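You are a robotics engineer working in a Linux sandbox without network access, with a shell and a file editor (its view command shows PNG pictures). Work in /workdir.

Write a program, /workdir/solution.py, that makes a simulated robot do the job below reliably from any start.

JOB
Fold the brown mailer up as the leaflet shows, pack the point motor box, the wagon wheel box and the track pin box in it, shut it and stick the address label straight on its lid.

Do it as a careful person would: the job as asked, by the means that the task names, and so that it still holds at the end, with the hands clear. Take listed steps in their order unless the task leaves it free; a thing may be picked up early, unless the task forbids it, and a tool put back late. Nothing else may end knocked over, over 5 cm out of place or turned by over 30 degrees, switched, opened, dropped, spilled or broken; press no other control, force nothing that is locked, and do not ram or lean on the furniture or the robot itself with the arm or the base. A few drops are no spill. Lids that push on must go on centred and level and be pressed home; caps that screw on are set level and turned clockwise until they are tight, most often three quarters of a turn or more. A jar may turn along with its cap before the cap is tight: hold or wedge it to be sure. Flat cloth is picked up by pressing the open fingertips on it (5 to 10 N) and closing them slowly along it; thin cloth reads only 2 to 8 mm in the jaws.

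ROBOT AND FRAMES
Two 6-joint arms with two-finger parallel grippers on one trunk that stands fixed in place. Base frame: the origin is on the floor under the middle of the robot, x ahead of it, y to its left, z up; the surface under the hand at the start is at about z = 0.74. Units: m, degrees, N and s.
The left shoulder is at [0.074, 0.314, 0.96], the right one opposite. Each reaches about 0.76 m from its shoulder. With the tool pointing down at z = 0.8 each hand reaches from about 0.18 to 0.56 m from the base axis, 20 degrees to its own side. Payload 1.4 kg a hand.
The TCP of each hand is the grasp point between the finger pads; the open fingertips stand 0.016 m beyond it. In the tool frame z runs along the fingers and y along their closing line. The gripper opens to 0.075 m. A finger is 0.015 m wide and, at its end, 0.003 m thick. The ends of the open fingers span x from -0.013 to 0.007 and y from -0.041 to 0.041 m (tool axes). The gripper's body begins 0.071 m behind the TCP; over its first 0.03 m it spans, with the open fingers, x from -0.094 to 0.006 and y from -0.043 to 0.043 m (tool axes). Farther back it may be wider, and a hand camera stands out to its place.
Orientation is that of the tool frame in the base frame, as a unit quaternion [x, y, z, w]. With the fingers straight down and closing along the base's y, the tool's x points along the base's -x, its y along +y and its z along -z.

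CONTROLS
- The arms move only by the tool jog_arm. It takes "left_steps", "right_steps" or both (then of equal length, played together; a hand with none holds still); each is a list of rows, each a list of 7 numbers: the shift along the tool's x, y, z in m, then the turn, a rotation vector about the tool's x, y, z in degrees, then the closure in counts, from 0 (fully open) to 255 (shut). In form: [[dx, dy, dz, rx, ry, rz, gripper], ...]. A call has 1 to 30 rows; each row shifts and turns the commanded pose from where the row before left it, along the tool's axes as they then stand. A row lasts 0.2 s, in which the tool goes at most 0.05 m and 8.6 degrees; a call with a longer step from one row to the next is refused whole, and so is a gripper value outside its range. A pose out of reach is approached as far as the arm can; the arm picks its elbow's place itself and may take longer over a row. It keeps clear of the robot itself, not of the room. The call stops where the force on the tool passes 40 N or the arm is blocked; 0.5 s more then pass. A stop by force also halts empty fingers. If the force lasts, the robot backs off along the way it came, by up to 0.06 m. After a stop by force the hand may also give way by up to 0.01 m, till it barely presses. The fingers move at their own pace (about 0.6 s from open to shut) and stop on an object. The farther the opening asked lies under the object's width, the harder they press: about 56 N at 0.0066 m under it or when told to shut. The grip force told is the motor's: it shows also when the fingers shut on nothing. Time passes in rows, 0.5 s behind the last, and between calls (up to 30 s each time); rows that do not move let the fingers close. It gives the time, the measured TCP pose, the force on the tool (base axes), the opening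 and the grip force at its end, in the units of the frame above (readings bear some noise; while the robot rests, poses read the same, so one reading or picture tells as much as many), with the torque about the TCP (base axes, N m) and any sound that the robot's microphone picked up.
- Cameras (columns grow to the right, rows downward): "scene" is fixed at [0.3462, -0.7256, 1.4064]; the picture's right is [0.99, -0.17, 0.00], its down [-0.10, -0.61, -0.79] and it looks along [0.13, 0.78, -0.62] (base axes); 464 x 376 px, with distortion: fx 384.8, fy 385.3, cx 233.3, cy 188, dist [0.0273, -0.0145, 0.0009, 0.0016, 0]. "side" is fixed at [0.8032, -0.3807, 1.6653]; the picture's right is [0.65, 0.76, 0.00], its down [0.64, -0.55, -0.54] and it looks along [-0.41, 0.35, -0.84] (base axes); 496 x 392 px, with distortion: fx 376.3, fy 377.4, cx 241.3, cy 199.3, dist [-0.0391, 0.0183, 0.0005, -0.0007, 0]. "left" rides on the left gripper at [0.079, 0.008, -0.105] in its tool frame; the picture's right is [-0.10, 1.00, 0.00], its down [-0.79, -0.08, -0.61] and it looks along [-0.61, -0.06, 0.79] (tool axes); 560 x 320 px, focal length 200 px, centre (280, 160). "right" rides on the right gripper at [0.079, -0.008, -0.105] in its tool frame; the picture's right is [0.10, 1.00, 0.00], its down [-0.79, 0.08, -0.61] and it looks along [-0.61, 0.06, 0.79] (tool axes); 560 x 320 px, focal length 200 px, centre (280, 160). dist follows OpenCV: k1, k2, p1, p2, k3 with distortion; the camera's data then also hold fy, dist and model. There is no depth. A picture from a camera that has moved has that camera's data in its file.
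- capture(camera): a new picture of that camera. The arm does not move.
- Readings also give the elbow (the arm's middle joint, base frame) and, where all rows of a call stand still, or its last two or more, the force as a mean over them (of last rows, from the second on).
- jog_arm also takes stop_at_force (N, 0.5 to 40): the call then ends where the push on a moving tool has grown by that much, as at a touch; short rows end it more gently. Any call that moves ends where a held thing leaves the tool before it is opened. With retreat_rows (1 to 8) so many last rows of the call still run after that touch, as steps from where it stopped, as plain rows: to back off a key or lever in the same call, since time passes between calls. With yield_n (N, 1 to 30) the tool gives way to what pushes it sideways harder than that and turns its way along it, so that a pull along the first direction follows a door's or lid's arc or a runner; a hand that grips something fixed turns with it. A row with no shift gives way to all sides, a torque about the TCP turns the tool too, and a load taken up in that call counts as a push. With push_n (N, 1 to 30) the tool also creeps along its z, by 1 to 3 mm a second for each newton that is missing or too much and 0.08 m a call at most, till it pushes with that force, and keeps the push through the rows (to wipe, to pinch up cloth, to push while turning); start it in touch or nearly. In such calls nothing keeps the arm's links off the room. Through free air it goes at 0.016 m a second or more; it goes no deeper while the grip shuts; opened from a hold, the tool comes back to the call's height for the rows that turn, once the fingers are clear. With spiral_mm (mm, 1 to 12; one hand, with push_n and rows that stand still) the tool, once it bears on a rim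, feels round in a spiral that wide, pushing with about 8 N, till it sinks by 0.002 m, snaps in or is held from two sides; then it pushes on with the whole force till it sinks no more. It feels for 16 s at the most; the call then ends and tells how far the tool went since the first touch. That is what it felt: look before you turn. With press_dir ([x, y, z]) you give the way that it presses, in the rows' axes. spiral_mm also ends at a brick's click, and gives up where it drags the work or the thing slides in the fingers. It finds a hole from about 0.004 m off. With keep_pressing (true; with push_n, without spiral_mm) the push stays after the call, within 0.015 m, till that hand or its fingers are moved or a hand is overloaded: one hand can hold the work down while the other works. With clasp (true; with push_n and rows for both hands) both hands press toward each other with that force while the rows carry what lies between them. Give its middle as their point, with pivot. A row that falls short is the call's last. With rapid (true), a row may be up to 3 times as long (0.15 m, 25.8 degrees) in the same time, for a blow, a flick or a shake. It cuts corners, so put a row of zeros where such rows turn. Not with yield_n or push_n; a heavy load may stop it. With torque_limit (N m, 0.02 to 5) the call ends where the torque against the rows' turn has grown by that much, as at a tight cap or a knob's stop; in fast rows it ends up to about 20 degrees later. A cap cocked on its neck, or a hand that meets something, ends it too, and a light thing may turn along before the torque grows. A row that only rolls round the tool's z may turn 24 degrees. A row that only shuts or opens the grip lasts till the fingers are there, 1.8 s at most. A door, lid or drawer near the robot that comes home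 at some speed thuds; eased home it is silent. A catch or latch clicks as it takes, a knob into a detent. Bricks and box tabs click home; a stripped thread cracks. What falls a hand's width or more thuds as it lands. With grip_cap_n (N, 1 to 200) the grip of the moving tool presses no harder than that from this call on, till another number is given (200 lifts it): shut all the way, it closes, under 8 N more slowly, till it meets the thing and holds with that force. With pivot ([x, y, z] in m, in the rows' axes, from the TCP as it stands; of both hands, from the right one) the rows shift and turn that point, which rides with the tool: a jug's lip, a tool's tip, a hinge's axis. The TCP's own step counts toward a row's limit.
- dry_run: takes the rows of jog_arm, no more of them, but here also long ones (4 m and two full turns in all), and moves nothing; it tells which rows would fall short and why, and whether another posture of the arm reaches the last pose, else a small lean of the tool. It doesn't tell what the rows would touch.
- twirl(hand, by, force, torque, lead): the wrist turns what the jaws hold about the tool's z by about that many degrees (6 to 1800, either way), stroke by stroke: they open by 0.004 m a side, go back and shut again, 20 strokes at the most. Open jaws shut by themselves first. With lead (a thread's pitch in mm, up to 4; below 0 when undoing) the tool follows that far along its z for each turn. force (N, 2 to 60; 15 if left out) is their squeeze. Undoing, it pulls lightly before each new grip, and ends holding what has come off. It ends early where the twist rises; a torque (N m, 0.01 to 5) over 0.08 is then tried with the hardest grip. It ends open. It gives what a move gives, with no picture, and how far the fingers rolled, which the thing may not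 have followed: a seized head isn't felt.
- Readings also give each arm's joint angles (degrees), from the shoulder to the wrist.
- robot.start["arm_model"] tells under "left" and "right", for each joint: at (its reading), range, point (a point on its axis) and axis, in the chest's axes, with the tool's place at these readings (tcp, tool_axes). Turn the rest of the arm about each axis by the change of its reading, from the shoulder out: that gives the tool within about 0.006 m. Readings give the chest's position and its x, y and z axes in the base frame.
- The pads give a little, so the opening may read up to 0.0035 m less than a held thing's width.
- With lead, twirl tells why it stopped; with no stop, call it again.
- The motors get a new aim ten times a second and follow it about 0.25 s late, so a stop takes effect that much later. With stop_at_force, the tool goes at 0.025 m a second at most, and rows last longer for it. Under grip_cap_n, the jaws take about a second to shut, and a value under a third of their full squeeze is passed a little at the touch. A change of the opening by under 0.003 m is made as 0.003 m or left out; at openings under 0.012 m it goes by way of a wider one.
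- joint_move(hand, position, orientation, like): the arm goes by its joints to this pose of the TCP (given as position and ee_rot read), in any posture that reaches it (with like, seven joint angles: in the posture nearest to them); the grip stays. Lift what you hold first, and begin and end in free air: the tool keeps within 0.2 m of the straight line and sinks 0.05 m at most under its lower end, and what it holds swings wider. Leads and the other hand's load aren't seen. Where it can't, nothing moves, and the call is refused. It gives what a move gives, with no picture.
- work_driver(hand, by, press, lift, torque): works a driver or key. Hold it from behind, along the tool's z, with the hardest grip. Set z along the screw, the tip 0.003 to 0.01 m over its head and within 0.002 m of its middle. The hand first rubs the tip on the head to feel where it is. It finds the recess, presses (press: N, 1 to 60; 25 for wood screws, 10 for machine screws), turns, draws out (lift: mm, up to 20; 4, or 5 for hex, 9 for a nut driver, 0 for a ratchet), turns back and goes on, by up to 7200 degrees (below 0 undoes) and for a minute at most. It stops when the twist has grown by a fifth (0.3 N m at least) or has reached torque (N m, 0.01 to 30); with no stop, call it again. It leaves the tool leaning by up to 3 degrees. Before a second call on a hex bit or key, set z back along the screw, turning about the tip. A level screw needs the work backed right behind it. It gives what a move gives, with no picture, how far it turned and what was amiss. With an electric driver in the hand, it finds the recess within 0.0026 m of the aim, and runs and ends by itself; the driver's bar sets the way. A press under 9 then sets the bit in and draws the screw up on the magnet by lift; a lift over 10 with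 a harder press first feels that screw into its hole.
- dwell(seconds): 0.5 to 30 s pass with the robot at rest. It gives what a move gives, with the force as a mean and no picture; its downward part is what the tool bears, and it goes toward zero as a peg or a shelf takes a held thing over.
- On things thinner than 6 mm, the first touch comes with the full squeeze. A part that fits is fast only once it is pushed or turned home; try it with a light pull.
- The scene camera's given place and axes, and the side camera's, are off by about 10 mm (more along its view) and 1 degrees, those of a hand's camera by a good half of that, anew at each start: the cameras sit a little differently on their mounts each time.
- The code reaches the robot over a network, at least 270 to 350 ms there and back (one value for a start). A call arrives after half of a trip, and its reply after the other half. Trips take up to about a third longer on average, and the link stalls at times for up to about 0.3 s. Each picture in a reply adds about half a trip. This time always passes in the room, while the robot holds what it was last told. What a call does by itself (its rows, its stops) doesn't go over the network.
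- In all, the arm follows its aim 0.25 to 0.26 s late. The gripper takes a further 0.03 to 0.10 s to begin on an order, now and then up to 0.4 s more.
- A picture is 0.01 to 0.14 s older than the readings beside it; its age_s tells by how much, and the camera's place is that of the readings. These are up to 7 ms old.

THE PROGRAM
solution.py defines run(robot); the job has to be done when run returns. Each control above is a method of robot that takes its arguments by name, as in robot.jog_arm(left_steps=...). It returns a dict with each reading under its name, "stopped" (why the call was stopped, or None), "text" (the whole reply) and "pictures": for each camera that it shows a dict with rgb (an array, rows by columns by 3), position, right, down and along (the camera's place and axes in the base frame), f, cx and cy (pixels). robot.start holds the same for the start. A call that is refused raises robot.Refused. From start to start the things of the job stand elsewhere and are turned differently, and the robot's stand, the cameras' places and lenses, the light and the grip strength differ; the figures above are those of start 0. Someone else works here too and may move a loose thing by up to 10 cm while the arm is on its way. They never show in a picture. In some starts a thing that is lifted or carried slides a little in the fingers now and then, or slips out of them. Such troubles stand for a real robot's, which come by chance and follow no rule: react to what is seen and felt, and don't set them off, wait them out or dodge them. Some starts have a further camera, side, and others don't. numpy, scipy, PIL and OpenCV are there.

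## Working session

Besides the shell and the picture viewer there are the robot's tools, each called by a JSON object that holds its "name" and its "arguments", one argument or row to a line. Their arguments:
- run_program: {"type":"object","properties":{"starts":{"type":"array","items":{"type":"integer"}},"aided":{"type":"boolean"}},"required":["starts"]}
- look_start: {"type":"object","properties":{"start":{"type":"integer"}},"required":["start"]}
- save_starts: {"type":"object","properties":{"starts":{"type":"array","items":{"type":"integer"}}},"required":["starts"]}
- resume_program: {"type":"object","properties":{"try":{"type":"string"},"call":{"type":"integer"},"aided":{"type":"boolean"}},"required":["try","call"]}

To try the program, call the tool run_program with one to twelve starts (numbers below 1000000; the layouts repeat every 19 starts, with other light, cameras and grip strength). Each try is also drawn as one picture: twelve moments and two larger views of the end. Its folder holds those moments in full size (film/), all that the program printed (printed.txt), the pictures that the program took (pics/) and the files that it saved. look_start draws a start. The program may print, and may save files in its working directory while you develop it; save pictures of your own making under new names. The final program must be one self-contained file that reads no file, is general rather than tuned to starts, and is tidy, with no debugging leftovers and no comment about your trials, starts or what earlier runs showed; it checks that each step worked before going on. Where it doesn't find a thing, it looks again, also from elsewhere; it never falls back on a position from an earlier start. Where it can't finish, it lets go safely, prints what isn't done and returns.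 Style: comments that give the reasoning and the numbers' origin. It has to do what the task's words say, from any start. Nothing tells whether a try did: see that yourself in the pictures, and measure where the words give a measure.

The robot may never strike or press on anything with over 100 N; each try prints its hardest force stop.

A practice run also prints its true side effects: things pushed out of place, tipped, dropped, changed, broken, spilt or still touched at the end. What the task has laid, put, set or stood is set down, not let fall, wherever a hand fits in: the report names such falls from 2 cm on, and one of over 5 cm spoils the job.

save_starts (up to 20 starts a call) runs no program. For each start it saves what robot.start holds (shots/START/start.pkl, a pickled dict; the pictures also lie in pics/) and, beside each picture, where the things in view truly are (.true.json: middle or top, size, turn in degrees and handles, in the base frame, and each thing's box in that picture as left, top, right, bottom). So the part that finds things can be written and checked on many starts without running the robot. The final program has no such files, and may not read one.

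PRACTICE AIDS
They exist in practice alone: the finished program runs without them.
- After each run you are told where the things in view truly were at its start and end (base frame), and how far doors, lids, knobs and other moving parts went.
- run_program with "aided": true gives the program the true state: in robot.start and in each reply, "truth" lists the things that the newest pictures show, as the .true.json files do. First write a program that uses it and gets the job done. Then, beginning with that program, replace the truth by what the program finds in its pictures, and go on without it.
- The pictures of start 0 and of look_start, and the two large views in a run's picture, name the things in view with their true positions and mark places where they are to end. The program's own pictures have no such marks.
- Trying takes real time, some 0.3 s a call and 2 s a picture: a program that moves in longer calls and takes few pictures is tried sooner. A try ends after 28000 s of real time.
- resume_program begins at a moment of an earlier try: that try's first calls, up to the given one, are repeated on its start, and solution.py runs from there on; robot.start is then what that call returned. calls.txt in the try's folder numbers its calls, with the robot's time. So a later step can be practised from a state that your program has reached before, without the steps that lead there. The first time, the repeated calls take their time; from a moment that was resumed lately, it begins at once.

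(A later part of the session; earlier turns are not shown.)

```bash
cd /workdir && cat src/a_geom.py src/b_arm.py
```

```text
import re
from copy import copy
from functools import cache
from itertools import product

import cv2
import numpy as np
from scipy.sparse.csgraph import dijkstra
from scipy.spatial import ConvexHull
from scipy.spatial.transform import Rotation

# Lengths are in mm and angles in degrees unless a name says otherwise; poses are 4 x 4 matrices.
TABLE = 740.0                       # height of the table top, from the task
HANDS = ("left", "right")
SIDE = {"left": 1, "right": -1}     # sign of y on each hand's own side
UP = np.array([0.0, 0.0, 1.0])


class Trouble(Exception):
    """A step did not work."""


class Defeat(Exception):
    """A step did not work however often it was tried."""


# ---------------------------------------------------------------- poses

def unit(v):
    v = np.asarray(v, float)
    return v / np.maximum(np.linalg.norm(v, axis=-1, keepdims=True), 1e-12)


def turn(vector):
    """Rotation matrix of a rotation vector in degrees."""
    return cv2.Rodrigues(np.radians(np.asarray(vector, float)))[0]


def turn_of(R):
    """Rotation vector, in degrees, of a rotation matrix."""
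    return np.degrees(cv2.Rodrigues(np.ascontiguousarray(R[:3, :3]))[0][:, 0])


def cross(a, b):
    """Like np.cross, which is slow on small arrays."""
    a, b = np.asarray(a), np.asarray(b)
    return a[..., [1, 2, 0]] * b[..., [2, 0, 1]] - a[..., [2, 0, 1]] * b[..., [1, 2, 0]]


def pose(p=(0, 0, 0), R=np.eye(3)):
    T = np.eye(4)
    T[:3, :3], T[:3, 3] = R, p
    return T


def shift(x):
    """Pose of three shifts and a rotation vector."""
    return pose(x[:3], turn(x[3:6]))


def about(point, axis, angle):
    R = turn(np.multiply(axis, angle))
    return pose(point - R @ point, R)


def inverse(T):
    return pose(-T[:3, :3].T @ T[:3, 3], T[:3, :3].T)


def carry(T, points):
    return np.asarray(points, float) @ T[:3, :3].T + T[:3, 3]


def gap(A, B):
    """Shift and turn (outer axes) that lead from pose A to pose B."""
    return np.r_[B[:3, 3] - A[:3, 3], turn_of(B[:3, :3] @ A[:3, :3].T)]


def between(A, B, t):
    d = gap(A, B) * t
    return pose(A[:3, 3] + d[:3], turn(d[3:]) @ A[:3, :3])


def level(x, y, yaw, z=TABLE):
    return pose((x, y, z), turn((0, 0, yaw)))


def yaw_of(T):
    return np.degrees(np.arctan2(T[1, 0], T[0, 0]))


def wrap(angle, period=360.0):
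    return (angle + period / 2) % period - period / 2


def sind(a):
    return np.sin(np.radians(a))


def cosd(a):
    return np.cos(np.radians(a))


def slopes(f, x, step=0.02):
    """Value and Jacobian of f at x, by forward differences."""
    y = f(x)
    return y, np.stack([(f(x + step * e) - y) / step for e in np.eye(len(x))], -1)


# ---------------------------------------------------------------- solids

def block(x, y, z):
    return np.array([(a, b, c) for a in x for b in y for c in z], float)


class Solid:
    """Convex pieces, kept as their faces' planes and as points along their edges."""

    def __init__(self, pieces, spacing=7.0):
        self.pieces, planes, points = pieces, [], []
        for piece in pieces:
            hull = ConvexHull(piece)
            planes.append(np.unique(hull.equations.round(4), axis=0))
            for face, plane, others in zip(hull.simplices, hull.equations, hull.neighbors):
                for k in range(3):
                    a, b = face[k - 1], face[k - 2]
                    if plane[:3] @ hull.equations[others[k], :3] < 0.99:
                        a, b = piece[min(a, b)], piece[max(a, b)]
                        points.append(np.linspace(a, b, 2 + int(np.linalg.norm(b - a) / spacing)))
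        self.planes, self.firsts = np.vstack(planes), np.cumsum([0] + [len(p) for p in planes[:-1]])
        self.points = np.unique(np.vstack(points).round(1), axis=0)
        self.middle = (self.points.min(0) + self.points.max(0)) / 2
        self.radius = np.linalg.norm(self.points - self.middle, axis=1).max()

    def distance(self, points):
        """A lower bound on each point's distance, exact in front of a face; below zero inside."""
        return np.maximum.reduceat(self.planes[:, :3] @ points.T + self.planes[:, 3:], self.firsts).min(0)


def clearance(a, A, b, B):
    """Room between the solids a and b at the poses A and B."""
    T = inverse(B) @ A
    far = np.linalg.norm(carry(T, a.middle) - b.middle) - a.radius - b.radius
    if far > 25:
        return far
    return min(b.distance(carry(T, a.points)).min(), a.distance(carry(inverse(T), b.points)).min())


# ---------------------------------------------------------------- cameras

class View:
    """One picture with its lens and the camera's pose (x right, y down, z along)."""

    def __init__(self, picture):
        self.rgb = np.asarray(picture["rgb"], np.uint8)
        axes = np.array([picture["right"], picture["down"], picture["along"]], float).T
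        self.told = pose(np.multiply(picture["position"], 1000), Rotation.from_matrix(axes).as_matrix())
        self.pose = self.told
        self.f = np.array([picture["f"], picture.get("fy", picture["f"])], float)
        self.centre = np.array([picture["cx"], picture["cy"]], float)
        self.dist = np.asarray(picture.get("dist", np.zeros(5)), float)
        self.smooth = cv2.GaussianBlur(self.rgb.astype(np.float32), (0, 0), 0.7)
        self.hidden = np.zeros(self.rgb.shape[:2], np.uint8)   # pixels that the robot covers
        self.hand = None

    def balance(self, grey):
        """Note, as logarithms, how much redder, bluer and brighter each pixel is than the table's grey."""
        self.even = (self.smooth + 3) * np.exp(-np.float32(grey))
        r, g, b = np.moveaxis(np.log(self.even), -1, 0)
        self.red, self.blue, self.light = r - g, b - g, g

    def table_grey(self):
        """The table's colour under this camera's cast: most of the top is bare, and the rest is mostly redder."""
        top = block(range(300, 650, 10), range(-500, 500, 10), [TABLE])
        colours = np.log(self.sample(self.pixels(top[self.sees(top)])[None])[0] + 3)
        redness = colours[:, 0] - colours[:, 2]
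        return np.median(colours[abs(redness - np.percentile(redness, 25)) < 0.06], axis=0)

    def pixels(self, points, camera=None):
        q = carry(inverse(self.pose if camera is None else camera), points)
        n = q[..., :2] / np.maximum(q[..., 2:], 1.0)
        if self.dist.any():
            k1, k2, p1, p2, k3 = self.dist[:5]
            x, y = n[..., 0], n[..., 1]
            r2 = np.minimum(x * x + y * y, 1.5)    # the polynomial folds back far outside the picture
            k = 1 + r2 * (k1 + r2 * (k2 + r2 * k3))
            n = np.stack([x * k + 2 * p1 * x * y + p2 * (r2 + 2 * x * x),
                          y * k + p1 * (r2 + 2 * y * y) + 2 * p2 * x * y], -1)
        return n * self.f + self.centre

    def depth(self, points):
        return (np.asarray(points, float) - self.pose[:3, 3]) @ self.pose[:3, 2]

    def sample(self, uv, image=None):
        uv = np.clip(uv, -1e4, 1e4).astype(np.float32)
        flat = uv.reshape(-1, uv.shape[-2], 2)
        image = self.smooth if image is None else image
        out = cv2.remap(image, flat[..., 0], flat[..., 1], cv2.INTER_LINEAR, borderMode=cv2.BORDER_REPLICATE)
        return out.reshape(uv.shape[:-1] + image.shape[2:])

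    def shows(self, uv, margin=2):
        """Which of these pixels lie in the picture and are not covered by the robot."""
        h, w = self.hidden.shape
        inside = (uv[..., 0] > margin) & (uv[..., 0] < w - 1 - margin)
        inside &= (uv[..., 1] > margin) & (uv[..., 1] < h - 1 - margin)
        ij = np.clip(np.round(uv), 0, [w - 1, h - 1]).astype(int)
        return inside & (self.hidden[ij[..., 1], ij[..., 0]] == 0)

    def sees(self, points):
        return (self.depth(points) > 25) & self.shows(self.pixels(points))


# ---------------------------------------------------------------- the arms

JOINTS = [0, 1, 3, 4, 5, 6]         # the third of the seven readings is no joint
TIP = np.array([3.0, 0.0, 16.0])    # middle of the shut fingertips' end, in the tool frame
OPEN = 75.0

# A finger as its own camera sees it (x, thickness, z): tip, kink and shoulder on the straight
# edge that faces the camera, then two points of the sloping edge behind.
FINGER = np.array([[7.7, 1.6, 10.6], [7.7, 6.3, -15.5], [7.6, 23.9, -57.5], [-1.7, -1.1, 13.6], [-36.8, 0.4, -26.1]])

# What the readings leave out, six numbers each: joint offsets, sag per N m of weight, shift and
# turn of the arm's foot, shift and turn of the camera's mount. The spreads follow the task's text.
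ERROR_SPREAD = np.array([1.5, 1.5, 1.5, 1.5, 1.5, 1.5, 0.01, 0.1, 0.2, 1.0, 1.0, 1.0,
                         4, 4, 4, 1, 1, 1, 5, 5, 5, 0.5, 0.5, 0.5])


# Degrees that each joint lags its command per N m of load, as the force readings give it.
GIVE = np.array([0.2, 0.14, 0.15, 2.4, 2.7, 3.5])


def hand_parts(opening):
    """The hand as convex pieces in the tool frame: fingers, body, motor, camera stalk, camera."""
    parts = []
    for s in (1, -1):
        end = [(8, 0, 16), (-2, 0, 16), (8, 2, 16), (-2, 2, 16)]
        kink = [(8, 0, -13), (-27, 0, -13), (8, 6.5, -13), (-27, 4, -13)]
        root = [(8, 0, -56), (-66, 0, -56), (8, 24, -56), (-66, 20, -56)]
        foot = [(8, 0, -72), (-92, 0, -72), (8, 25, -72), (-92, 25, -72)]
        for a, b in ((end, kink), (kink, root), (root, foot)):
            parts.append((np.array(a + b, float) + (0, opening / 2, 0)) * (1, s, 1))
    ring = [(-44 + 30 * cosd(a), 30 * sind(a), z) for a in range(0, 360, 45) for z in (-101, -200)]
    return parts + [block((-94, 8), (-45, 45), (-101, -66)), np.array(ring),
                    block((-20, 85), (-6, 6), (-122, -108)), block((70, 102), (-20, 20), (-130, -98))]


@cache
def hand_solids(opening):
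    """Fingers and the rest of the hand; openings come in whole mm."""
    parts = hand_parts(opening)
    return Solid(parts[:6]), Solid(parts[6:], 12)


class Arm:
    """One arm: its kinematics as read, and the errors that turn a reading into the true pose."""

    def __init__(self, name, start):
        self.name, self.side = name, SIDE[name]
        model, chest = start["arm_model"][name], np.array(start["chest position"]) * 1000
        self.axes = unit(np.array(model["axis"])[JOINTS])
        self.points = np.array(model["point"])[JOINTS] * 1000 + chest
        self.at = np.array(model["at"], float)[JOINTS]
        self.limits = np.array(model["range"], float)[JOINTS]
        tool_axes = Rotation.from_matrix(np.array(model["tool_axes"]).T).as_matrix()
        self.tool = pose(np.array(model["tcp"]) * 1000 + chest, tool_axes)
        self.lens = inverse(self.tool) @ View(start["pictures"][name]).told
        self.twists = np.zeros((6, 4, 4))
        self.twists[:, :3, :3] = cross(np.eye(3), self.axes[:, None])
        self.twists[:, :3, 3] = cross(self.points, self.axes)
        self.errors = np.zeros(24)
        self.trim = np.eye(4)       # what the last look or touch added; it holds near that posture only
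        self.load = None            # a carried thing's solid and its pose in the tool frame
        self.take(start)
        self.command, self.aim_q = self.read, self.q
        self.grip = self.opening

    def take(self, reply):
        """Note the readings of a reply."""
        n = self.name
        self.q = np.array(reply[n + "_joint angles"], float)[JOINTS]
        self.read = pose(np.array(reply[n + "_position"]) * 1000, self.chain(self.q)[0][:3, :3])
        self.force = np.array(reply.get(n + "_mean force", reply[n + "_ft_force"]), float)
        self.opening = reply[n + "_gripper_width"] * 1000
        self.squeeze = reply[n + "_grasp_force"]

    def chain(self, q):
        """Tool pose, joint axes and points on them at the joint angles q."""
        angles = (q - self.at)[:, None, None]
        T = np.eye(4) + sind(angles) * self.twists + (1 - cosd(angles)) * self.twists @ self.twists
        for k in range(1, 6):
            T[k] = T[k - 1] @ T[k]
        R = T[:, :3, :3]
        return T[5] @ self.tool, (R @ self.axes[..., None])[..., 0], (R @ self.points[..., None])[..., 0] + T[:, :3, 3]

    def weight(self, q):
        """Torque of the links' weight on each joint, with rough masses for an arm of this size."""
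        T, axes, at = self.chain(q)
        middles = np.array([at[0], (at[1] + at[2]) / 2, (at[2] + at[3]) / 2, at[4], at[5], carry(T, (-35, 0, -110))])
        newtons = np.triu(np.tile([0, 14.0, 10.0, 4.5, 4.0, 7.0], (6, 1)))
        levers = (newtons @ middles - newtons.sum(1)[:, None] * at) / 1000
        return (cross(levers, -UP) * axes).sum(1)

    def true(self, q, errors=None, weight=None):
        e = self.errors if errors is None else errors
        weight = self.weight(q) if weight is None else weight
        foot = pose(self.points[0]) @ shift(e[12:18]) @ pose(-self.points[0])
        return self.trim @ foot @ self.chain(q + e[:6] + e[6:12] * weight)[0]

    def mount(self, errors=None):
        e = self.errors if errors is None else errors
        return pose(TIP, turn(e[21:24])) @ pose(e[18:21] - TIP) @ self.lens    # turned about the tips, which it sees

    def now(self):
        """True tool pose; the position reading is finer than the joint readings, so it is kept."""
        T = self.true(self.q)
        T[:3, 3] += self.read[:3, 3] - self.chain(self.q)[0][:3, 3]
        return T

    def solve(self, target, q):
        """Joint readings that bring the tool truly to the target, and what is then still amiss (mm)."""
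        q, scale = np.array(q, float), np.r_[1, 1, 1, 3, 3, 3]   # a degree counts like 3 mm
        for _ in range(40):
            miss = gap(self.true(q), target) * scale
            if miss @ miss < 0.003:
                break
            T, axes, at = self.chain(q)
            J = np.r_[cross(axes, T[:3, 3] - at).T * np.pi / 180, 3 * axes.T]
            free = np.ones(6, bool)
            for _ in range(2):      # a joint at its end drops out, the others make up for it
                step = np.linalg.solve((J * free).T @ (J * free) + 0.003 * np.eye(6), (J * free).T @ miss)
                free &= (q + step > self.low() - 1e-6) | (q > self.low() + 0.01)
                free &= (q + step < self.high() + 1e-6) | (q < self.high() - 0.01)
            before, q = q, np.clip(q + step * min(1, 25 / max(abs(step).max(), 1e-9)), self.low(), self.high())
            if abs(q - before).max() < 0.003:
                break
        return q, np.linalg.norm(miss)

    def low(self):
        return np.maximum(self.limits[:, 0] + 1.5, [-180, -90, 22, -90, 0, -180])   # the elbow is straight at 14

    def high(self):
        return self.limits[:, 1] - (1.5, 1.5, 1.5, 5, 1.5, 1.5)      # the wrist needs a command beyond its reading

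    def reach(self, target):
        """Like solve, from a seed that faces the target."""
        way = target[:2, 3] - self.points[0, :2]
        first = -self.side * np.degrees(np.arctan2(way[1], way[0]))
        return min((self.solve(target, [first, 40, 70, 55, 90, roll]) for roll in (-60, 60)), key=lambda r: r[1])

    def pressing(self, target, force, on=TIP):
        """The command under which the tool stands at the target and presses there with this force (N)."""
        q = self.solve(target, self.aim_q)[0]
        T, axes, at = self.chain(q)
        torque = cross(axes, (carry(T, on) - at) / 1000) @ force
        return target @ inverse(T) @ self.chain(q + GIVE * torque)[0]

    def links(self, q):
        """The links from the shoulder to the wrist as a string of balls: their middles and radii."""
        T, _, at = self.chain(q)
        ends = [*at[1:5], carry(T, (-44, 0, -167))]
        return (np.vstack([np.linspace(a, b, n) for a, b, n in zip(ends, ends[1:], (8, 9, 3, 3))]),
                np.repeat([45, 48, 38, 36], (8, 9, 3, 3)))

    def shape(self, q=None, opening=None):
        """The whole arm as convex pieces in the base frame."""
        q = self.q if q is None else q
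        T, _, at = self.chain(q)
        true = self.true(q)
        parts = [carry(true, p) for p in hand_parts(self.opening if opening is None else opening)]
        ball = np.r_[np.eye(3), -np.eye(3), block((-.58, .58), (-.58, .58), (-.58, .58))]
        wrist = carry(T, (-44, 0, -167))
        for a, b, radius in ((at[0], at[1], 55), (at[1], at[2], 50), (at[2], at[3], 62), (at[3], at[4], 48), (at[4], wrist, 48)):
            parts.append(np.r_[a + radius * ball, b + radius * ball] + true[:3, 3] - T[:3, 3])
        return parts


def tool(point, lean=(0, 0), facing=0.0, on=TIP):
    """Tool pose with its point `on` at `point`.

    The fingers hang down with the camera behind them, are turned by `facing` about the vertical,
    and then leant so that they point toward the level vector `lean` by as many degrees as it is long.
    """
    R = turn((lean[1], -lean[0], 0)) @ turn((0, 0, facing)) @ np.diag([-1.0, 1.0, -1.0])
    return pose(np.asarray(point, float) - R @ np.asarray(on, float), R)


def fork(point, roll=0.0, pitch=0.0, facing=0.0, on=TIP):
    """Like tool, but pitched forward within the jaws' plane, then rolled to the left, then turned."""
    R = turn((0, 0, facing)) @ turn((roll, 0, 0)) @ turn((0, -pitch, 0)) @ np.diag([-1.0, 1.0, -1.0])
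    return pose(np.asarray(point, float) - R @ np.asarray(on, float), R)


def astride(point, along, camera):
    """Tool pose with the fingertips at `point`, the fingers `along` and the camera on that side of them."""
    z = unit(along)
    y = unit(cross(z, np.asarray(camera, float)))
    R = np.array([cross(y, z), y, z]).T
    return pose(np.asarray(point, float) - R @ TIP, R)


def raised(T, height):
    return pose((0, 0, height)) @ T


def withdrawn(T, distance):
    return T @ pose((0, 0, -distance))


class Rig:
    """Moves the hands through true poses and takes pictures."""

    def __init__(self, robot):
        self.robot = robot
        self.arms = {h: Arm(h, robot.start) for h in HANDS}
        self.fixed = {c: np.zeros(6) for c in ("scene", "side") if c in robot.start["pictures"]}
        self.reply, self.greys = robot.start, {}

    def note(self, reply):
        self.reply = reply
        for arm in self.arms.values():
            arm.take(reply)
        return reply

    def look(self, camera):
        view = View(self.robot.capture(camera=camera)["pictures"][camera])
        view.name = camera
        if camera in self.arms:
            arm = self.arms[camera]
            view.hand, view.q, view.opening = camera, arm.q, arm.opening
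            view.rest = inverse(arm.chain(arm.q)[0]) @ view.told @ inverse(arm.lens)    # what the joint readings round off
            view.pose = arm.true(arm.q) @ view.rest @ arm.mount()
        else:
            view.pose = view.told @ shift(self.fixed[camera])
        for arm in self.arms.values():
            for part in arm.shape()[:8 if arm.name == camera else None]:
                cover(view, part)
        cover(view, STAND.pieces[0])
        view.hidden = cv2.dilate(view.hidden, np.ones((7, 7), np.uint8))
        if camera not in self.greys:
            self.greys[camera] = view.table_grey()
        view.balance(self.greys[camera])
        return view

    def play(self, paths, may_stop=False, **options):
        """Run paths of (joint readings, opening), one entry a row; returns why it stopped, if it did and may."""
        count = max(map(len, paths.values()))
        paths = {hand: path + path[-1:] * (count - len(path)) for hand, path in paths.items()}
        holding = any(arm.grip < arm.opening - 1 and arm.opening > 1 for arm in map(self.arms.get, paths))
        rows = {}
        for hand, path in paths.items():
            arm = self.arms[hand]
            poses = [arm.command] + [arm.chain(q)[0] for q, _ in path[:30]]
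            steps = [inverse(a) @ b for a, b in zip(poses, poses[1:])]
            rows[hand + "_steps"] = [[*map(float, step[:3, 3] / 1000), *map(float, turn_of(step)),
                                      int(round(255 * (1 - np.clip(opening / OPEN, 0, 1))))] for step, (_, opening) in zip(steps, path)]
        reply = self.note(self.robot.jog_arm(**rows, **options))
        stopped, done = reply["stopped"] or next((k for k in reply if "out of reach" in k), None), min(count, 30)
        for hand, path in paths.items():
            arm = self.arms[hand]
            arm.aim_q, arm.grip = path[done - 1]
            arm.command, arm.aim_q = (arm.read, arm.q) if stopped else (arm.chain(arm.aim_q)[0], arm.aim_q)
        if stopped and not reply["stopped"]:
            # The plans stay within the joints' ranges, so falling short is mostly a matter of some mm.
            short = [float(m) for m in re.findall(r"short by ([\d.]+) m", str(reply[stopped]))]
            stopped = None if "at its end" in str(reply[stopped]) or max(short, default=1) < 0.009 else stopped
        if stopped and "left the tool" in stopped and not holding:
            # Card that has brushed both pads counts as held, so this stop is a false alarm.
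            done, stopped = int(re.search(r"row (\d+)", stopped)[1]) - 1, None
            paths = {hand: self.thin(self.arms[hand], path[done:done + 1]) + path[done + 1:] for hand, path in paths.items()}
            done = 0
        if stopped and not may_stop:
            raise Trouble(f"the move was stopped: {stopped}")
        if stopped or done == count:
            return stopped
        return self.play({hand: path[done:] for hand, path in paths.items()}, may_stop, **options)

    def plan(self, hand, keys, speed=120.0, spin=36.0, on=TIP, slack=6.0):
        """Rows that lead the point `on` in straight lines through the keys: poses or (pose, opening)."""
        arm = self.arms[hand]
        q, opening, at = arm.aim_q, arm.grip, arm.true(arm.aim_q) @ pose(on)
        path = []
        for key in keys:
            target, wanted = key if isinstance(key, tuple) else (key, opening)
            target = target @ pose(on)
            d = gap(at, target)
            count = int(np.ceil(max(np.linalg.norm(d[:3]) / min(speed, 200), np.linalg.norm(d[3:]) / spin, 0.01) * 5 - 0.01))
            for i in range(1, count + 1):
                q, miss = arm.solve(between(at, target, i / count) @ pose(-on), q)
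                path.append((q, opening + (wanted - opening) * i / count))
            if miss > slack:
                raise Trouble(f"the {hand} hand cannot reach {np.round(target[:3, 3])}, by {miss:.0f} mm")
            at, opening = target, wanted
        return self.thin(arm, path)

    @staticmethod
    def thin(arm, path):
        """Split rows that exceed the allowed 50 mm or 8.6 degrees, or swing a joint by over 12 degrees."""
        out, at, q0 = [], arm.command, arm.aim_q
        for q, opening in path:
            for count in range(max(int(np.ceil(abs(q - q0).max() / 12)), 1), 200):
                steps = [q0 + (q - q0) * i / count for i in range(1, count + 1)]
                poses = [at] + [arm.chain(step)[0] for step in steps]
                gaps = np.array([gap(a, b) for a, b in zip(poses, poses[1:])]).reshape(-1, 2, 3)
                if (np.linalg.norm(gaps, axis=2) < (48, 8.3)).all():
                    break
            out += [(step, opening) for step in steps]
            at, q0 = poses[-1], q
        return out

    def go(self, hand, *keys, speed=120.0, on=TIP, slack=6.0, **options):
        return self.play({hand: self.plan(hand, keys, speed, on=on, slack=slack)}, **options)

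    def both(self, keys, speed, slack=6.0):
        """Move both hands through their keys so that they begin and end together."""
        paths = {hand: self.plan(hand, mine, speed, slack=slack) for hand, mine in keys.items()}
        count = max(map(len, paths.values()))
        return self.play({hand: [path[i * len(path) // count] for i in range(count)] for hand, path in paths.items()})

    def wait(self, seconds):
        self.note(self.robot.dwell(seconds=seconds))

    def bear(self, hand, force):
        """Lower or raise the command until the hand bears down with this force; it takes about 3 N a mm."""
        arm = self.arms[hand]
        for attempt in range(8):
            miss = force - arm.force[2]
            B_LOG("      bear", 10 * (attempt < 3), force, arm.force, arm.now()[2, 3])
            if abs(miss) < (1 + 0.12 * force) * max(1, attempt / 3):
                return
            self.go(hand, raised(arm.true(arm.aim_q), -np.clip(miss / 3, -4, 4)), speed=25, slack=15)
        raise Trouble(f"the {hand} hand feels nothing to bear on")

    def touch(self, hand, target, on=TIP, force=6.0):
        """Set the point `on` down where the target has it touch, and take the height felt for the true one."""
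        arm = self.arms[hand]
        self.go(hand, arm.pressing(target, -force * UP, on), speed=25, on=on, slack=15)
        self.bear(hand, force)
        error = carry(target, on)[2] - carry(arm.now(), on)[2]
        arm.trim = raised(arm.trim, error)
        arm.aim_q = arm.solve(arm.pressing(arm.now(), -arm.force[2] * UP, on), arm.q)[0]
        arm.command = arm.chain(arm.aim_q)[0]
        return error

    def settle(self, hand, within=0.8, tries=3):
        """In free air, take out what the joints' friction has left between command and reading."""
        arm = self.arms[hand]
        wanted, q = arm.chain(arm.aim_q)[0], arm.aim_q
        for _ in range(tries):
            miss = gap(arm.read @ pose(TIP), wanted @ pose(TIP))
            if np.linalg.norm(miss[:3]) < within and np.linalg.norm(miss[3:]) < 1:
                break
            arm.command, arm.aim_q = arm.read, arm.q
            self.play({hand: self.thin(arm, [(q, arm.grip)])})

    def grasp(self, hand, opening, **options):
        return self.play({hand: [(self.arms[hand].aim_q, opening)]}, **options)

    def pinch(self, hand, least, most, **options):
        """Shut the jaws and check by their opening that they hold what they should."""
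        self.grasp(hand, 0, **options)
        if not least <= self.arms[hand].opening <= most:
            raise Trouble(f"the {hand} hand has shut to {self.arms[hand].opening:.0f} mm, not on what it should hold")


def cover(view, part):
    """Mark the pixels that a convex piece covers; what lies behind the lens is cut off first."""
    depth = view.depth(part) - 5
    ahead, behind = part[depth > 0], part[depth <= 0]
    if len(ahead):
        t = (depth[depth > 0][:, None] / (depth[depth > 0][:, None] - depth[depth <= 0][None]))[..., None]
        cut = (ahead[:, None] + t * (behind[None] - ahead[:, None])).reshape(-1, 3)
        uv = np.clip(view.pixels(np.r_[ahead, cut]), -2e4, 2e4)
        cv2.fillConvexPoly(view.hidden, cv2.convexHull(np.round(uv).astype(np.int32)), 1)
```

```bash
cd /workdir && cat src/c_mailer.py src/e_room.py src/f_job.py
```

```text
# ---------------------------------------------------------------- the mailer

# The mailer's frame lies on the table under the middle of its floor: x runs from the front wall
# to the lid, y to the left. The blank's measures are taken from pictures of it lying flat.
CARD = 3.0
HALF_X, HALF_Y = 56.5, 93.3         # the floor, crease to crease
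WALL = 73.2                         # height of a wall, crease to crease
EAR_Y, LID_Y, LID = 90.0, 82.0, 110.0
TOP = 76.0                          # height of the shut lid's upper face
STRIP, INNER = 6.8, 71.0            # the top and the inner leaf of a side wall


def mirrored(half):
    return half + [(x, -y) for x, y in half[::-1]]


def blank():
    """Panels as name: (parent, point on the crease, crease axis, convex outline), parents first.

    Floor and back wall share a crease that always lies on the table, so both count their angle from the table.
    """
    mid, back, top = CARD / 2, HALF_X + WALL, HALF_Y + WALL
    panels = {"floor": (None, (HALF_X, 0, 0), (0, 1, 0), mirrored([(-HALF_X, HALF_Y), (HALF_X, HALF_Y)])),
              "front": ("floor", (-HALF_X, 0, mid), (0, 1, 0), mirrored([(-129.1, EAR_Y), (-HALF_X, EAR_Y)])),
              "back": (None, (HALF_X, 0, mid), (0, -1, 0), mirrored([(HALF_X, EAR_Y), (back, EAR_Y)])),
              "lid": ("back", (back, 0, mid), (0, -1, 0), mirrored([(back, LID_Y), (back + LID, LID_Y)])),
              "tuck": ("lid", (back + LID, 0, mid), (0, -1, 0),
                       mirrored([(back + LID, 77.4), (290, 77.4), (302.6, 72.3), (307.9, 59.5)]))}
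    ear = [(60.5, EAR_Y), (60.5, 142.1), (111.5, 142.1), (126.3, 118), (127.3, EAR_Y)]
    wing = [(133, LID_Y), (138, 100), (151, 121.5), (165, 134.5), (181, 146), (211, 146), (234, LID_Y)]
    for hand, s in SIDE.items():
        for name, parent, y, outline in (
                ("front ear", "front", EAR_Y, [(-x, y) for x, y in ear]),
                ("back ear", "back", EAR_Y, ear),
                ("outer", "floor", HALF_Y, [(-58, HALF_Y), (-58, top), (58, top), (58, HALF_Y)]),
                ("top", hand + " outer", top, [(-53, top), (-53, top + STRIP), (53, top + STRIP), (53, top)]),
                ("inner", hand + " top", top + STRIP, [(-52.7, top + STRIP), (-51.8, top + STRIP + INNER),
                                                       (51.8, top + STRIP + INNER), (52.7, top + STRIP)]),
                ("wing", "lid", LID_Y, wing)):
            panels[f"{hand} {name}"] = (parent, (0, s * y, mid), (s, 0, 0), [(a, s * b) for a, b in outline])
    # Outlines run anticlockwise, so that an edge's outward normal lies to its right.
    return {n: (p, np.array(c, float), a,
                cv2.convexHull(np.array(o, np.float32))[:, 0].astype(float)) for n, (p, c, a, o) in panels.items()}


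PANELS = blank()
CREASES = list(PANELS)
SLABS = {n: Solid([np.array([(*p, z) for p in panel[3] for z in (0, CARD)])]) for n, panel in PANELS.items()}


def unfold(angles):
    """Pose of every panel in the mailer's frame, from a dict of crease angles (flat where none is given)."""
    poses = {}
    for name, (parent, point, axis, _) in PANELS.items():
        poses[name] = poses.get(parent, np.eye(4)) @ about(point, axis, angles.get(name, 0.0))
    return poses


# ---------------------------------------------------------------- keeping clear

# The stand that carries the arms, measured in the fixed cameras' pictures; it overhangs the table.
# The robot refuses poses that come within about 12 mm of it.
STAND = Solid([block((-100, 170), (-430, 430), (850, 880))], 25)


class Posture:
    """An arm at given joint readings, with what is needed to measure its room."""

    def __init__(self, arm, q=None, opening=None):
        self.q = arm.aim_q if q is None else q
        self.tool = arm.true(self.q)
        self.solids = hand_solids(int(round(arm.grip if opening is None else opening)))
        self.balls, self.radii = arm.links(self.q)
        self.load = arm.load

    def from_body(self, solid, T, first=0):
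        """Room between a solid and all of the arm but its fingers."""
        links = solid.distance(carry(inverse(T), self.balls[first:])) - self.radii[first:]
        return min(links.min(), clearance(self.solids[1], self.tool, solid, T))

    def from_fingers(self, solid, T):
        room = clearance(self.solids[0], self.tool, solid, T)
        return min(room, clearance(self.load[0], self.tool @ self.load[1], solid, T)) if self.load else room

    def from_arm(self, other):
        links = np.linalg.norm(self.balls[:, None] - other.balls, axis=2) - self.radii[:, None] - other.radii
        mine = [min(self.from_body(s, other.tool), self.from_fingers(s, other.tool)) for s in other.solids]
        theirs = [(s.distance(carry(inverse(self.tool), other.balls)) - other.radii).min() for s in self.solids]
        return min(links.min(), *mine, *theirs)

    def room(self, things, other=None):
        """Room to everything, by name; a name that starts with "fingers" is the fingers' room."""
        lowest = [carry(self.tool, s.points)[:, 2].min() for s in self.solids]
        out = {"fingers table": lowest[0] - TABLE, "table": min(lowest[1], (self.balls[:, 2] - self.radii).min()) - TABLE,
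               "stand": min(self.from_body(STAND, np.eye(4), 8), self.from_fingers(STAND, np.eye(4))) - 12}
        for name, (solid, T) in things.items():
            out[name], out["fingers " + name] = self.from_body(solid, T), self.from_fingers(solid, T)
        if other:
            out["other arm"] = self.from_arm(other)
        return out


def other_hand(hand):
    return HANDS[hand == "left"]


def panels_of(mailer):
    return {name: (SLABS[name], T) for name, T in zip(PANELS, mailer.panels)}


def route(arm, goal, opening, things, other, guard=0.0):
    """Joint readings that lead through free air from where the arm is to the goal's, or None.

    The stops on offer lie up, back and aside from both ends, on the arm's own side, and at random
    near those. The shortest way over them is tried, and a leg that is not free is struck out.
    """
    def room(q):
        return np.array(list(Posture(arm, q, opening).room(things, other).values()))

    def far(a, b):
        return abs(a - b) @ [1, 1, 0.8, 0.4, 0.3, 0.2]      # about 8 mm of the hand's way a unit

    ends = [(q, room(q)) for q in (arm.aim_q, goal)]
    # The robot guards itself against its stand and its other arm, so there the margin only has to spare a refusal.
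    margin = np.array([{"stand": guard, "other arm": 10 + guard}.get(n, 18) for n in Posture(arm).room(things, other)])

    def fits(q):
        """Near its ends a route may be as tight as they are; from there the margin grows."""
        return (room(q) >= np.min([margin] + [np.minimum(r, r / 2) - 2 + 0.5 * far(q, end) for end, r in ends], axis=0)).all()

    @cache
    def free(i, k):
        count = int(np.ceil(max(far(stops[i], stops[k]) / 2.5, 1)))
        return all(fits(stops[i] + (stops[k] - stops[i]) * n / count) for n in sorted(range(1, count), key=lambda n: -(n & -n)))

    def offers():
        """More and more stops: none, then the likely ones, then random ones."""
        yield []
        poses = [pose(distance * unit(way)) @ arm.true(q) for q, _ in ends for distance in (45, 130)
                 for way in (UP, -arm.true(q)[:3, 2], (-1, arm.side, 1), (0, arm.side, 0.2))]
        yield ([arm.solve(T, ends[i // 8][0])[0] for i, T in enumerate(poses)]
               + [arm.reach(tool((x, y * arm.side, 940), (20, 0)))[0] for x, y in ((320, 240), (340, 400), (480, 420))])
        for _ in range(4):
            yield [np.clip(stops[i] + dice.normal(0, [10, 10, 12, 18, 18, 30]), arm.low(), arm.high())
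                   for i in dice.integers(len(stops), size=25)]

    stops, dice = [arm.aim_q, goal], np.random.default_rng(0)
    for offer in offers():
        stops += filter(fits, offer)
        cost = (far(np.array(stops)[:, None], np.array(stops)) + 5) ** 2    # short legs are likelier to be free
        while (before := dijkstra(cost, indices=1, return_predecessors=True)[1])[0] > 0:
            way = [0]
            while way[-1] != 1:
                way.append(before[way[-1]])
            blocked = next((leg for leg in zip(way, way[1:]) if not free(*sorted(leg))), None)
            if not blocked:
                for i in range(len(way) - 2, 0, -1):
                    if free(*sorted((way[i - 1], way[i + 1]))):
                        del way[i]
                return [stops[i] for i in way[1:]]
            cost[blocked] = cost[blocked[::-1]] = 0
    return None


# ---------------------------------------------------------------- what is known, and the basic moves

SAG = 5.5       # degrees by which the back wall stands steeper when the floor is flat than when the blank is tipped
LOOKOUTS = ((420, 330, 0), (340, 200, -50), (330, 400, 50), (520, 250, -60), (400, 60, -75), (330, 120, -120))


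class Job:
    """What is known of the table, and the moves that every step is made of."""

    def __init__(self, robot):
        self.rig = Rig(robot)
        self.arms = self.rig.arms
        self.mailer, self.tipped = None, False
        self.edge = 0.0             # the table reaches at least this near the robot
        self.boxes, self.label, self.board, self.leaflet = other_things()
        self.rests = {}
        self.busy = set()           # hands that hold the mailer and must stay

    @property
    def frame(self):
        return self.mailer.frame

    @property
    def angles(self):
        return self.mailer.angles

    def expect(self, angles):
        self.mailer = self.mailer.folded(angles)

    def obstacles(self):
        things = (*self.boxes, self.label, self.board, self.leaflet)
        return {t.name: (t.solid, t.frame) for t in things if t.frame is not None}

    def world(self, mailer=None):
        return {**self.obstacles(), **(panels_of(mailer or self.lying(self.tipped)) if self.mailer else {})}

    def cameras(self, first=None):
        return list(dict.fromkeys([first or "scene", *self.rig.fixed, *HANDS]))

    # ---- looking

    def lying(self, tipped):
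        """With its front up and its back not yet, the blank may tip back until the lid lies on the table."""
        return self.mailer.folded({"floor": self.angles["back"] - SAG, "back": 0}) if tipped else self.mailer

    def see(self, first=None, ranges=None, least=1, doubt=2.0):
        """Fit the mailer anew, taking one camera after another until its place and the angles with these ranges are certain.

        What a hand's camera shows of that arm's error becomes its trim, so that hand and mailer
        agree where they are about to meet.
        """
        ranges, cameras = ranges or {}, self.cameras(first)

        def measured(tipped, frame):
            wanted = {name: span for name, span in ranges.items() if not (tipped and name == "back")}
            return measure(views, Mailer(frame, self.lying(tipped).angles), wanted)

        views = [self.rig.look(camera) for camera in cameras[:least - 1]]
        for camera in cameras[least - 1:]:
            views.append(self.rig.look(camera))
            fit = measured(self.tipped, self.frame)
            if fit.met > 70 and fit.share > 0.6 and all(fit.doubt[c] < doubt and lead > 10 for c, lead in fit.leads.items()):
                break
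        else:
            for tipped in (False, True)[:1 + (self.angles["front"] > 30 and 20 < self.angles["back"] < 50)]:
                if fit.share < 0.7 and tipped != self.tipped:
                    fit = max(fit, measured(tipped, self.frame), key=lambda f: f.score)
                if fit.share < 0.55:    # it has been pushed, or someone has moved it
                    shape = self.lying(tipped)
                    moved = max((fit_mailer(views, Mailer(frame, shape.angles), (12, 12, 0, 0, 0, 5), only=~moved_by(ranges))
                                 for frame in mailer_thing(shape).places(views)), key=lambda f: f.score, default=fit)
                    fit = max(fit, measured(tipped, moved.frame), key=lambda f: f.score)
            if fit.share < 0.4 or fit.met < 60:
                raise Trouble("the mailer is not to be seen in the shape expected")
        for view, found in zip(views, fit.cameras):
            if view.hand and view.hand not in self.busy:
                self.arms[view.hand].trim = found @ inverse(view.pose) @ self.arms[view.hand].trim
        self.mailer = Mailer(fit.frame, {**self.angles, **{c: fit.angles[c] for name in fit.leads for c in alike(name, 0)}})
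        self.tipped = fit.angles["floor"] > 10
        if self.tipped:
            self.expect({"back": fit.angles["floor"] + SAG})
        return fit

    def spot(self, thing, hand, fixed=False):
        """Find a thing where it was, else anywhere; if need be, the hands go to look from other places."""
        views = [self.rig.look(camera) for camera in (self.rig.fixed if fixed else [hand])]
        if thing.frame is not None and thing.find(views, thing.frame, rise=0 if fixed else 2):
            return
        views += [] if fixed else [self.rig.look(camera) for camera in self.rig.fixed]
        for spy, target in [(None, None)] + [(h, tool((x, y * SIDE[h], 920), (15, 0), facing * SIDE[h]))
                                              for h in (hand, other_hand(hand)) for x, y, facing in LOOKOUTS]:
            if spy and spy not in self.busy:
                q, miss = self.arms[spy].reach(target)
                if miss > 10 or min(self.room(spy, q, OPEN).values()) < 15:
                    continue
                self.travel(spy, target, OPEN)
                views = [self.rig.look(camera) for camera in (spy, *self.rig.fixed)]
            if thing.find(views):
                return
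        raise Trouble(f"the {thing.name} is nowhere to be seen")

    # ---- moving through free air

    def room(self, hand, q, opening):
        return Posture(self.arms[hand], q, opening).room(self.world(), Posture(self.arms[other_hand(hand)]))

    def travel(self, hand, target, opening=None, like=None):
        """Go round everything to a pose; the other hand makes way if it has to and is free to."""
        arm, other = self.arms[hand], other_hand(hand)
        opening = arm.grip if opening is None else opening
        if np.linalg.norm(gap(arm.true(arm.aim_q), target)) > 70:
            arm.trim = np.eye(4)
        goal, miss = arm.reach(target) if like is None else arm.solve(target, like)
        if miss > 15:
            raise Trouble(f"the {hand} hand cannot reach {np.round(target[:3, 3])}")
        for guard in (0, 12, 24):
            way = None
            if self.room(hand, goal, opening)["other arm"] > 70 or other in self.busy or self.parked(other):
                way = route(arm, goal, max(opening, arm.grip), self.world(), Posture(self.arms[other]), guard)
            if way is None and other not in self.busy and not self.parked(other):
                self.park(other)
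                continue
            if way is None:
                break
            stopped = self.rig.play({hand: self.rig.thin(arm, [(q, opening) for q in way])}, may_stop=True)
            if not stopped:
                return
            if "reach" not in stopped:
                raise Trouble(f"the {hand} arm was stopped on its way: {stopped}")
        raise Trouble(f"the {hand} hand finds no free way to {np.round(target[:3, 3])}")

    def rest(self, hand):
        """Where a hand waits: aside, facing the mailer, and hiding the least of it from the fixed cameras."""
        if hand not in self.rests:
            arm, k = self.arms[hand], SIDE[hand]
            eyes = np.array([View(self.rig.robot.start["pictures"][c]).told[:3, 3] for c in self.rig.fixed])[:, None, None]
            rays = unit(block(range(280, 560, 40), range(-180, 181, 60), [780])[:, None] - eyes)

            def hidden(T):
                balls, radii = arm.links(arm.reach(T)[0])
                balls, radii = np.r_[balls, [carry(T, (-30, 0, -80))]], np.r_[radii, 70]
                return (np.linalg.norm(cross(rays, balls - eyes), axis=-1) < radii + 10).any(-1).mean()

            self.rests[hand] = min((tool((x, k * y, 950), (20 * cosd(facing), -20 * k * sind(facing)), -facing * k) for x, y, facing in
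                                    ((320, 370, 65), (270, 470, 50), (200, 540, 30), (440, 400, 70))), key=lambda T: round(8 * hidden(T)))
        return self.rests[hand]

    def parked(self, hand):
        return np.linalg.norm(gap(self.arms[hand].now(), self.rest(hand))) < 50

    def park(self, *hands):
        for hand in hands or HANDS:
            if not self.parked(hand):
                self.travel(hand, self.rest(hand))

    def approach(self, hand, key, opening, like=None, thing=None, **looking):
        """Go to the pose that `key` gives for the mailer, or the thing, as it then is, and look again from there."""
        for _ in range(3):
            target = key()
            self.travel(hand, target, opening, like)
            if thing:
                self.spot(thing, hand)
            else:
                self.see(hand, **looking)
            if np.linalg.norm(gap(target, key())) < 12:
                self.rig.go(hand, key(), slack=15)
                return self.rig.settle(hand)
        raise Trouble("it does not stay where it was seen")

    def rating(self, hand, keys, opening, ignore=(), enough=8.0, spare=12.0):
        """The least room, up to enough, that a hand has at these (pose, mailer); it counts against them if they are barely in reach."""
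        arm = self.arms[hand]
        worst, q = enough, arm.reach(keys[0][0])[0]
        for target, mailer in keys:
            q, miss = arm.solve(target, q)
            farther = arm.solve(pose(spare * unit((target[:3, 3] - arm.points[0]) * (1, 1, 0))) @ target, q)[1]
            room = Posture(arm, q, opening).room(self.world(mailer))
            worst = min(worst, enough - miss - farther / 3 + 0.5, *(v for n, v in room.items() if not n.startswith(("fingers table", *ignore))))
        return worst

    def feasible(self, hand, options, opening, ignore=(), enough=8.0, spare=12.0):
        """The first of the options (value, keys) that has enough room, else the best."""
        rated = []
        for value, keys in options:
            rated.append((self.rating(hand, keys, opening, ignore, enough, spare), value))
            if rated[-1][0] >= enough:
                break
        return max(rated, key=lambda r: r[0])[1]

    # ---- holding and letting go

    def hold(self, hand, spots, force, against, shapes=({},), z=CARD + 1):
        """Press the card down with the shut fingertips, in a posture that leaves room for the other hand's poses."""
        arm, other, k = self.arms[hand], self.arms[other_hand(hand)], SIDE[hand]
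        q = other.reach(against[0])[0]
        postures = [Posture(other, q := other.solve(T, q)[0], 50) for T in against]
        worlds = [self.world(self.mailer.folded(shape)) for shape in shapes]

        under = ["fingers table"] + ["fingers " + n for n, T in unfold({**self.angles, **shapes[0]}).items() if abs(T[2, 2]) > 0.999]

        def key(choice, up):
            inward, spot, forward, facing = choice
            return self.frame @ tool((*spot, z + up), (forward, -k * inward), -k * facing)

        def room(choice):
            q, miss = arm.reach(key(choice, 8))
            mine = Posture(arm, q, 0)
            rooms = [v + 12 * (n in under) for world in worlds for n, v in mine.room(world).items()]
            return min(20 - miss, *rooms, *(mine.from_arm(p) - 5 for p in postures))

        rated = []
        for choice in product((12, 25, 40), spots, (5, -5, 15, 28), (0, 30, 60, 90)):
            rated.append((room(choice), choice))
            if rated[-1][0] > 16:
                break
        choice = max(rated)[1]
        B_LOG("    hold", round(max(rated)[0]), choice)
        self.approach(hand, lambda: key(choice, 12 + self.tipped * (HALF_X + 10 - choice[1][0]) * 0.75), 0)
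        self.busy.add(hand)
        self.tipped = False
        self.rig.touch(hand, key(choice, 0), force=force)

    def lift(self, *hands):
        for hand in hands:
            here = self.arms[hand].now()
            self.rig.go(hand, here, raised(here, 25), slack=30, may_stop=True)
            self.busy.discard(hand)

    def release(self, hand, opening=16, distance=45):
        """Open the jaws and draw the fingers straight back."""
        self.rig.grasp(hand, opening, may_stop=True)
        self.rig.go(hand, withdrawn(self.arms[hand].true(self.arms[hand].aim_q), distance), slack=40)
        self.busy.discard(hand)

    def let_go(self):
        """After a mishap: free both hands and take them out of the way."""
        self.busy.clear()
        for hand, arm in self.arms.items():
            arm.load = None
            if not self.parked(hand):
                self.rig.go(hand, (arm.now(), min(arm.opening + 14, OPEN)), may_stop=True, slack=40, grip_cap_n=200)
                here = arm.now()

                def room(way):
                    return sum(min(self.room(hand, arm.solve(pose(t * way) @ here, arm.q)[0], arm.grip).values()) for t in (0.3, 0.6, 1))

                ways = [45 * unit(a * UP - b * here[:3, 2] + (c, 0, 0)) for a, b, c in ((0.3, 1, 0), (1, 1, 0), (1, 0, 0), (1, 0, 0.7))]
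                self.rig.go(hand, pose(max(ways, key=room)) @ here, speed=60, may_stop=True, slack=60)
        self.park()

    def insist(self, what, act, check, tries=4):
        """Act until the check says that it has worked."""
        upset = False
        for attempt in range(tries + 1):
            try:
                if upset:
                    self.let_go()
                if attempt and check():
                    return
                upset = False
                if attempt < tries:
                    act()
            except (Trouble, self.rig.robot.Refused) as trouble:
                print(f"{what}: {trouble}")
                upset = True
        raise Defeat(what)

    # ---- where to work

    def station(self, nominal, leeway, shapes=({},), hands=(), front=45.0):
        """A frame near the nominal (x, y, yaw) at which the mailer's shapes and these hand poses (in its frame) clear its neighbours.

        The table must reach `front` mm nearer than its middle. Where the mailer will do as it lies, that is the answer.
        """
        outlines = [np.vstack([carry(T, SLABS[n].points[::3]) for n, T in unfold({**self.angles, **s}).items()]) for s in ({}, *shapes)]
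        grips = [carry(T, solid.points[::3]) for T, opening in hands for solid in hand_solids(opening)]
        points, here = np.vstack(outlines + grips), np.r_[self.frame[:2, 3], yaw_of(self.frame)]

        def crowding(place, points, margin):
            return sum(max(margin - solid.distance(carry(inverse(T) @ level(*place), points)).min(), 0) ** 2
                       for solid, T in (*self.obstacles().values(), (STAND, np.eye(4)))) / 9

        def cost(place):
            on_the_way = sum(crowding(here + t * (place - here), outlines[0], 6) for t in (0.3, 0.65))
            return ((((place - nominal) / leeway) ** 2).sum() + crowding(place, points, 16) + on_the_way
                    + max(self.edge + front - place[0], 0) ** 2 / 16)

        moves = block(*[(-1, 0, 1)] * 3) * leeway
        place = min([here, *(nominal + 1.5 * moves)], key=cost)
        for scale in (1, 1, 0.5, 0.5, 0.25, 0.25):
            place = min(place + scale * moves, key=cost)
        return self.frame if cost(here) < cost(place) + 1.5 else level(*place)


# ---------------------------------------------------------------- the survey

# Postures from which a hand looks at the blank: shift from the anchor, lean and facing (all for
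# the left hand), and opening. They differ in every joint, so that each joint's error shows.
SIGHTS = (((0, 0, 170), (15, -15), -20, 75), ((-20, 50, 110), (0, 0), 0, 0), ((0, 150, 90), (5, -48), 0, 75),
          ((-10, 60, 110), (45, -10), 10, 75), ((40, -30, 110), (30, -10), 30, 0), ((0, 20, 100), (15, -15), -80, 75),
          ((-60, 0, 130), (20, 5), -120, 0), ((60, 40, 90), (35, -25), -40, 75))


def find_neighbours(job, views):
    """Find what lies round the mailer, so that it can be kept clear of."""
    views = [masked(view, job.mailer, PANELS) for view in views]
    for thing in (job.label, job.leaflet, *job.boxes, job.board):
        thing.find(views, least=0.3)


def survey(job):
    """Find the flat blank, and learn from it how the arms and cameras truly stand."""
    rig = job.rig
    job.park("left", "right")
    for _ in range(3):
        views = [rig.look(c) for c in job.cameras()]
        blank = mailer_thing(Mailer(np.eye(4)))
        if not blank.find(views, least=0.3):
            continue
        job.mailer = Mailer(blank.frame)
        job.label.find(views, least=0.2)
        job.leaflet.find(views)
        sights = [sight(view, job.mailer) for view in views]
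        anchor = np.clip(job.frame[:3, 3], (350, -30, TABLE), (400, 30, TABLE))
        for hand, k in SIDE.items():
            for (x, y, z), lean, facing, opening in SIGHTS:
                target = tool(anchor + (x, k * y, z), (lean[0], k * lean[1]), k * facing)
                q, miss = job.arms[hand].reach(target)
                if miss < 10 and min(job.room(hand, q, opening).values()) > 20:
                    job.travel(hand, target, opening)
                    sights.append(sight(rig.look(hand), job.mailer))
            job.park(hand)
        # The sightings fit together only if the blank has lain still meanwhile.
        again = sight(rig.look("scene"), job.mailer)
        if not sights[0] or not again or np.linalg.norm(inverse(again[1])[:3, 3] - inverse(sights[0][1])[:3, 3]) > 3:
            continue
        sights = [s for s in sights if s]
        if all(sum(s[0].hand == hand for s in sights) >= 4 for hand in HANDS):
            job.mailer = Mailer(calibrate(rig, sights, job.frame))
            for view, seen, _ in sights:
                view.pose = job.frame @ seen
            find_neighbours(job, [s[0] for s in sights])
            # The blank lay with its nearest corner no more than about 20 mm over the table's edge.
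            job.edge = min(carry(T, SLABS[n].points)[:, 0].min() for n, T in zip(PANELS, job.mailer.panels)) + 20
            B_MARK(job, "cal")
            return
    raise Trouble("the flat blank was not seen well enough")
```

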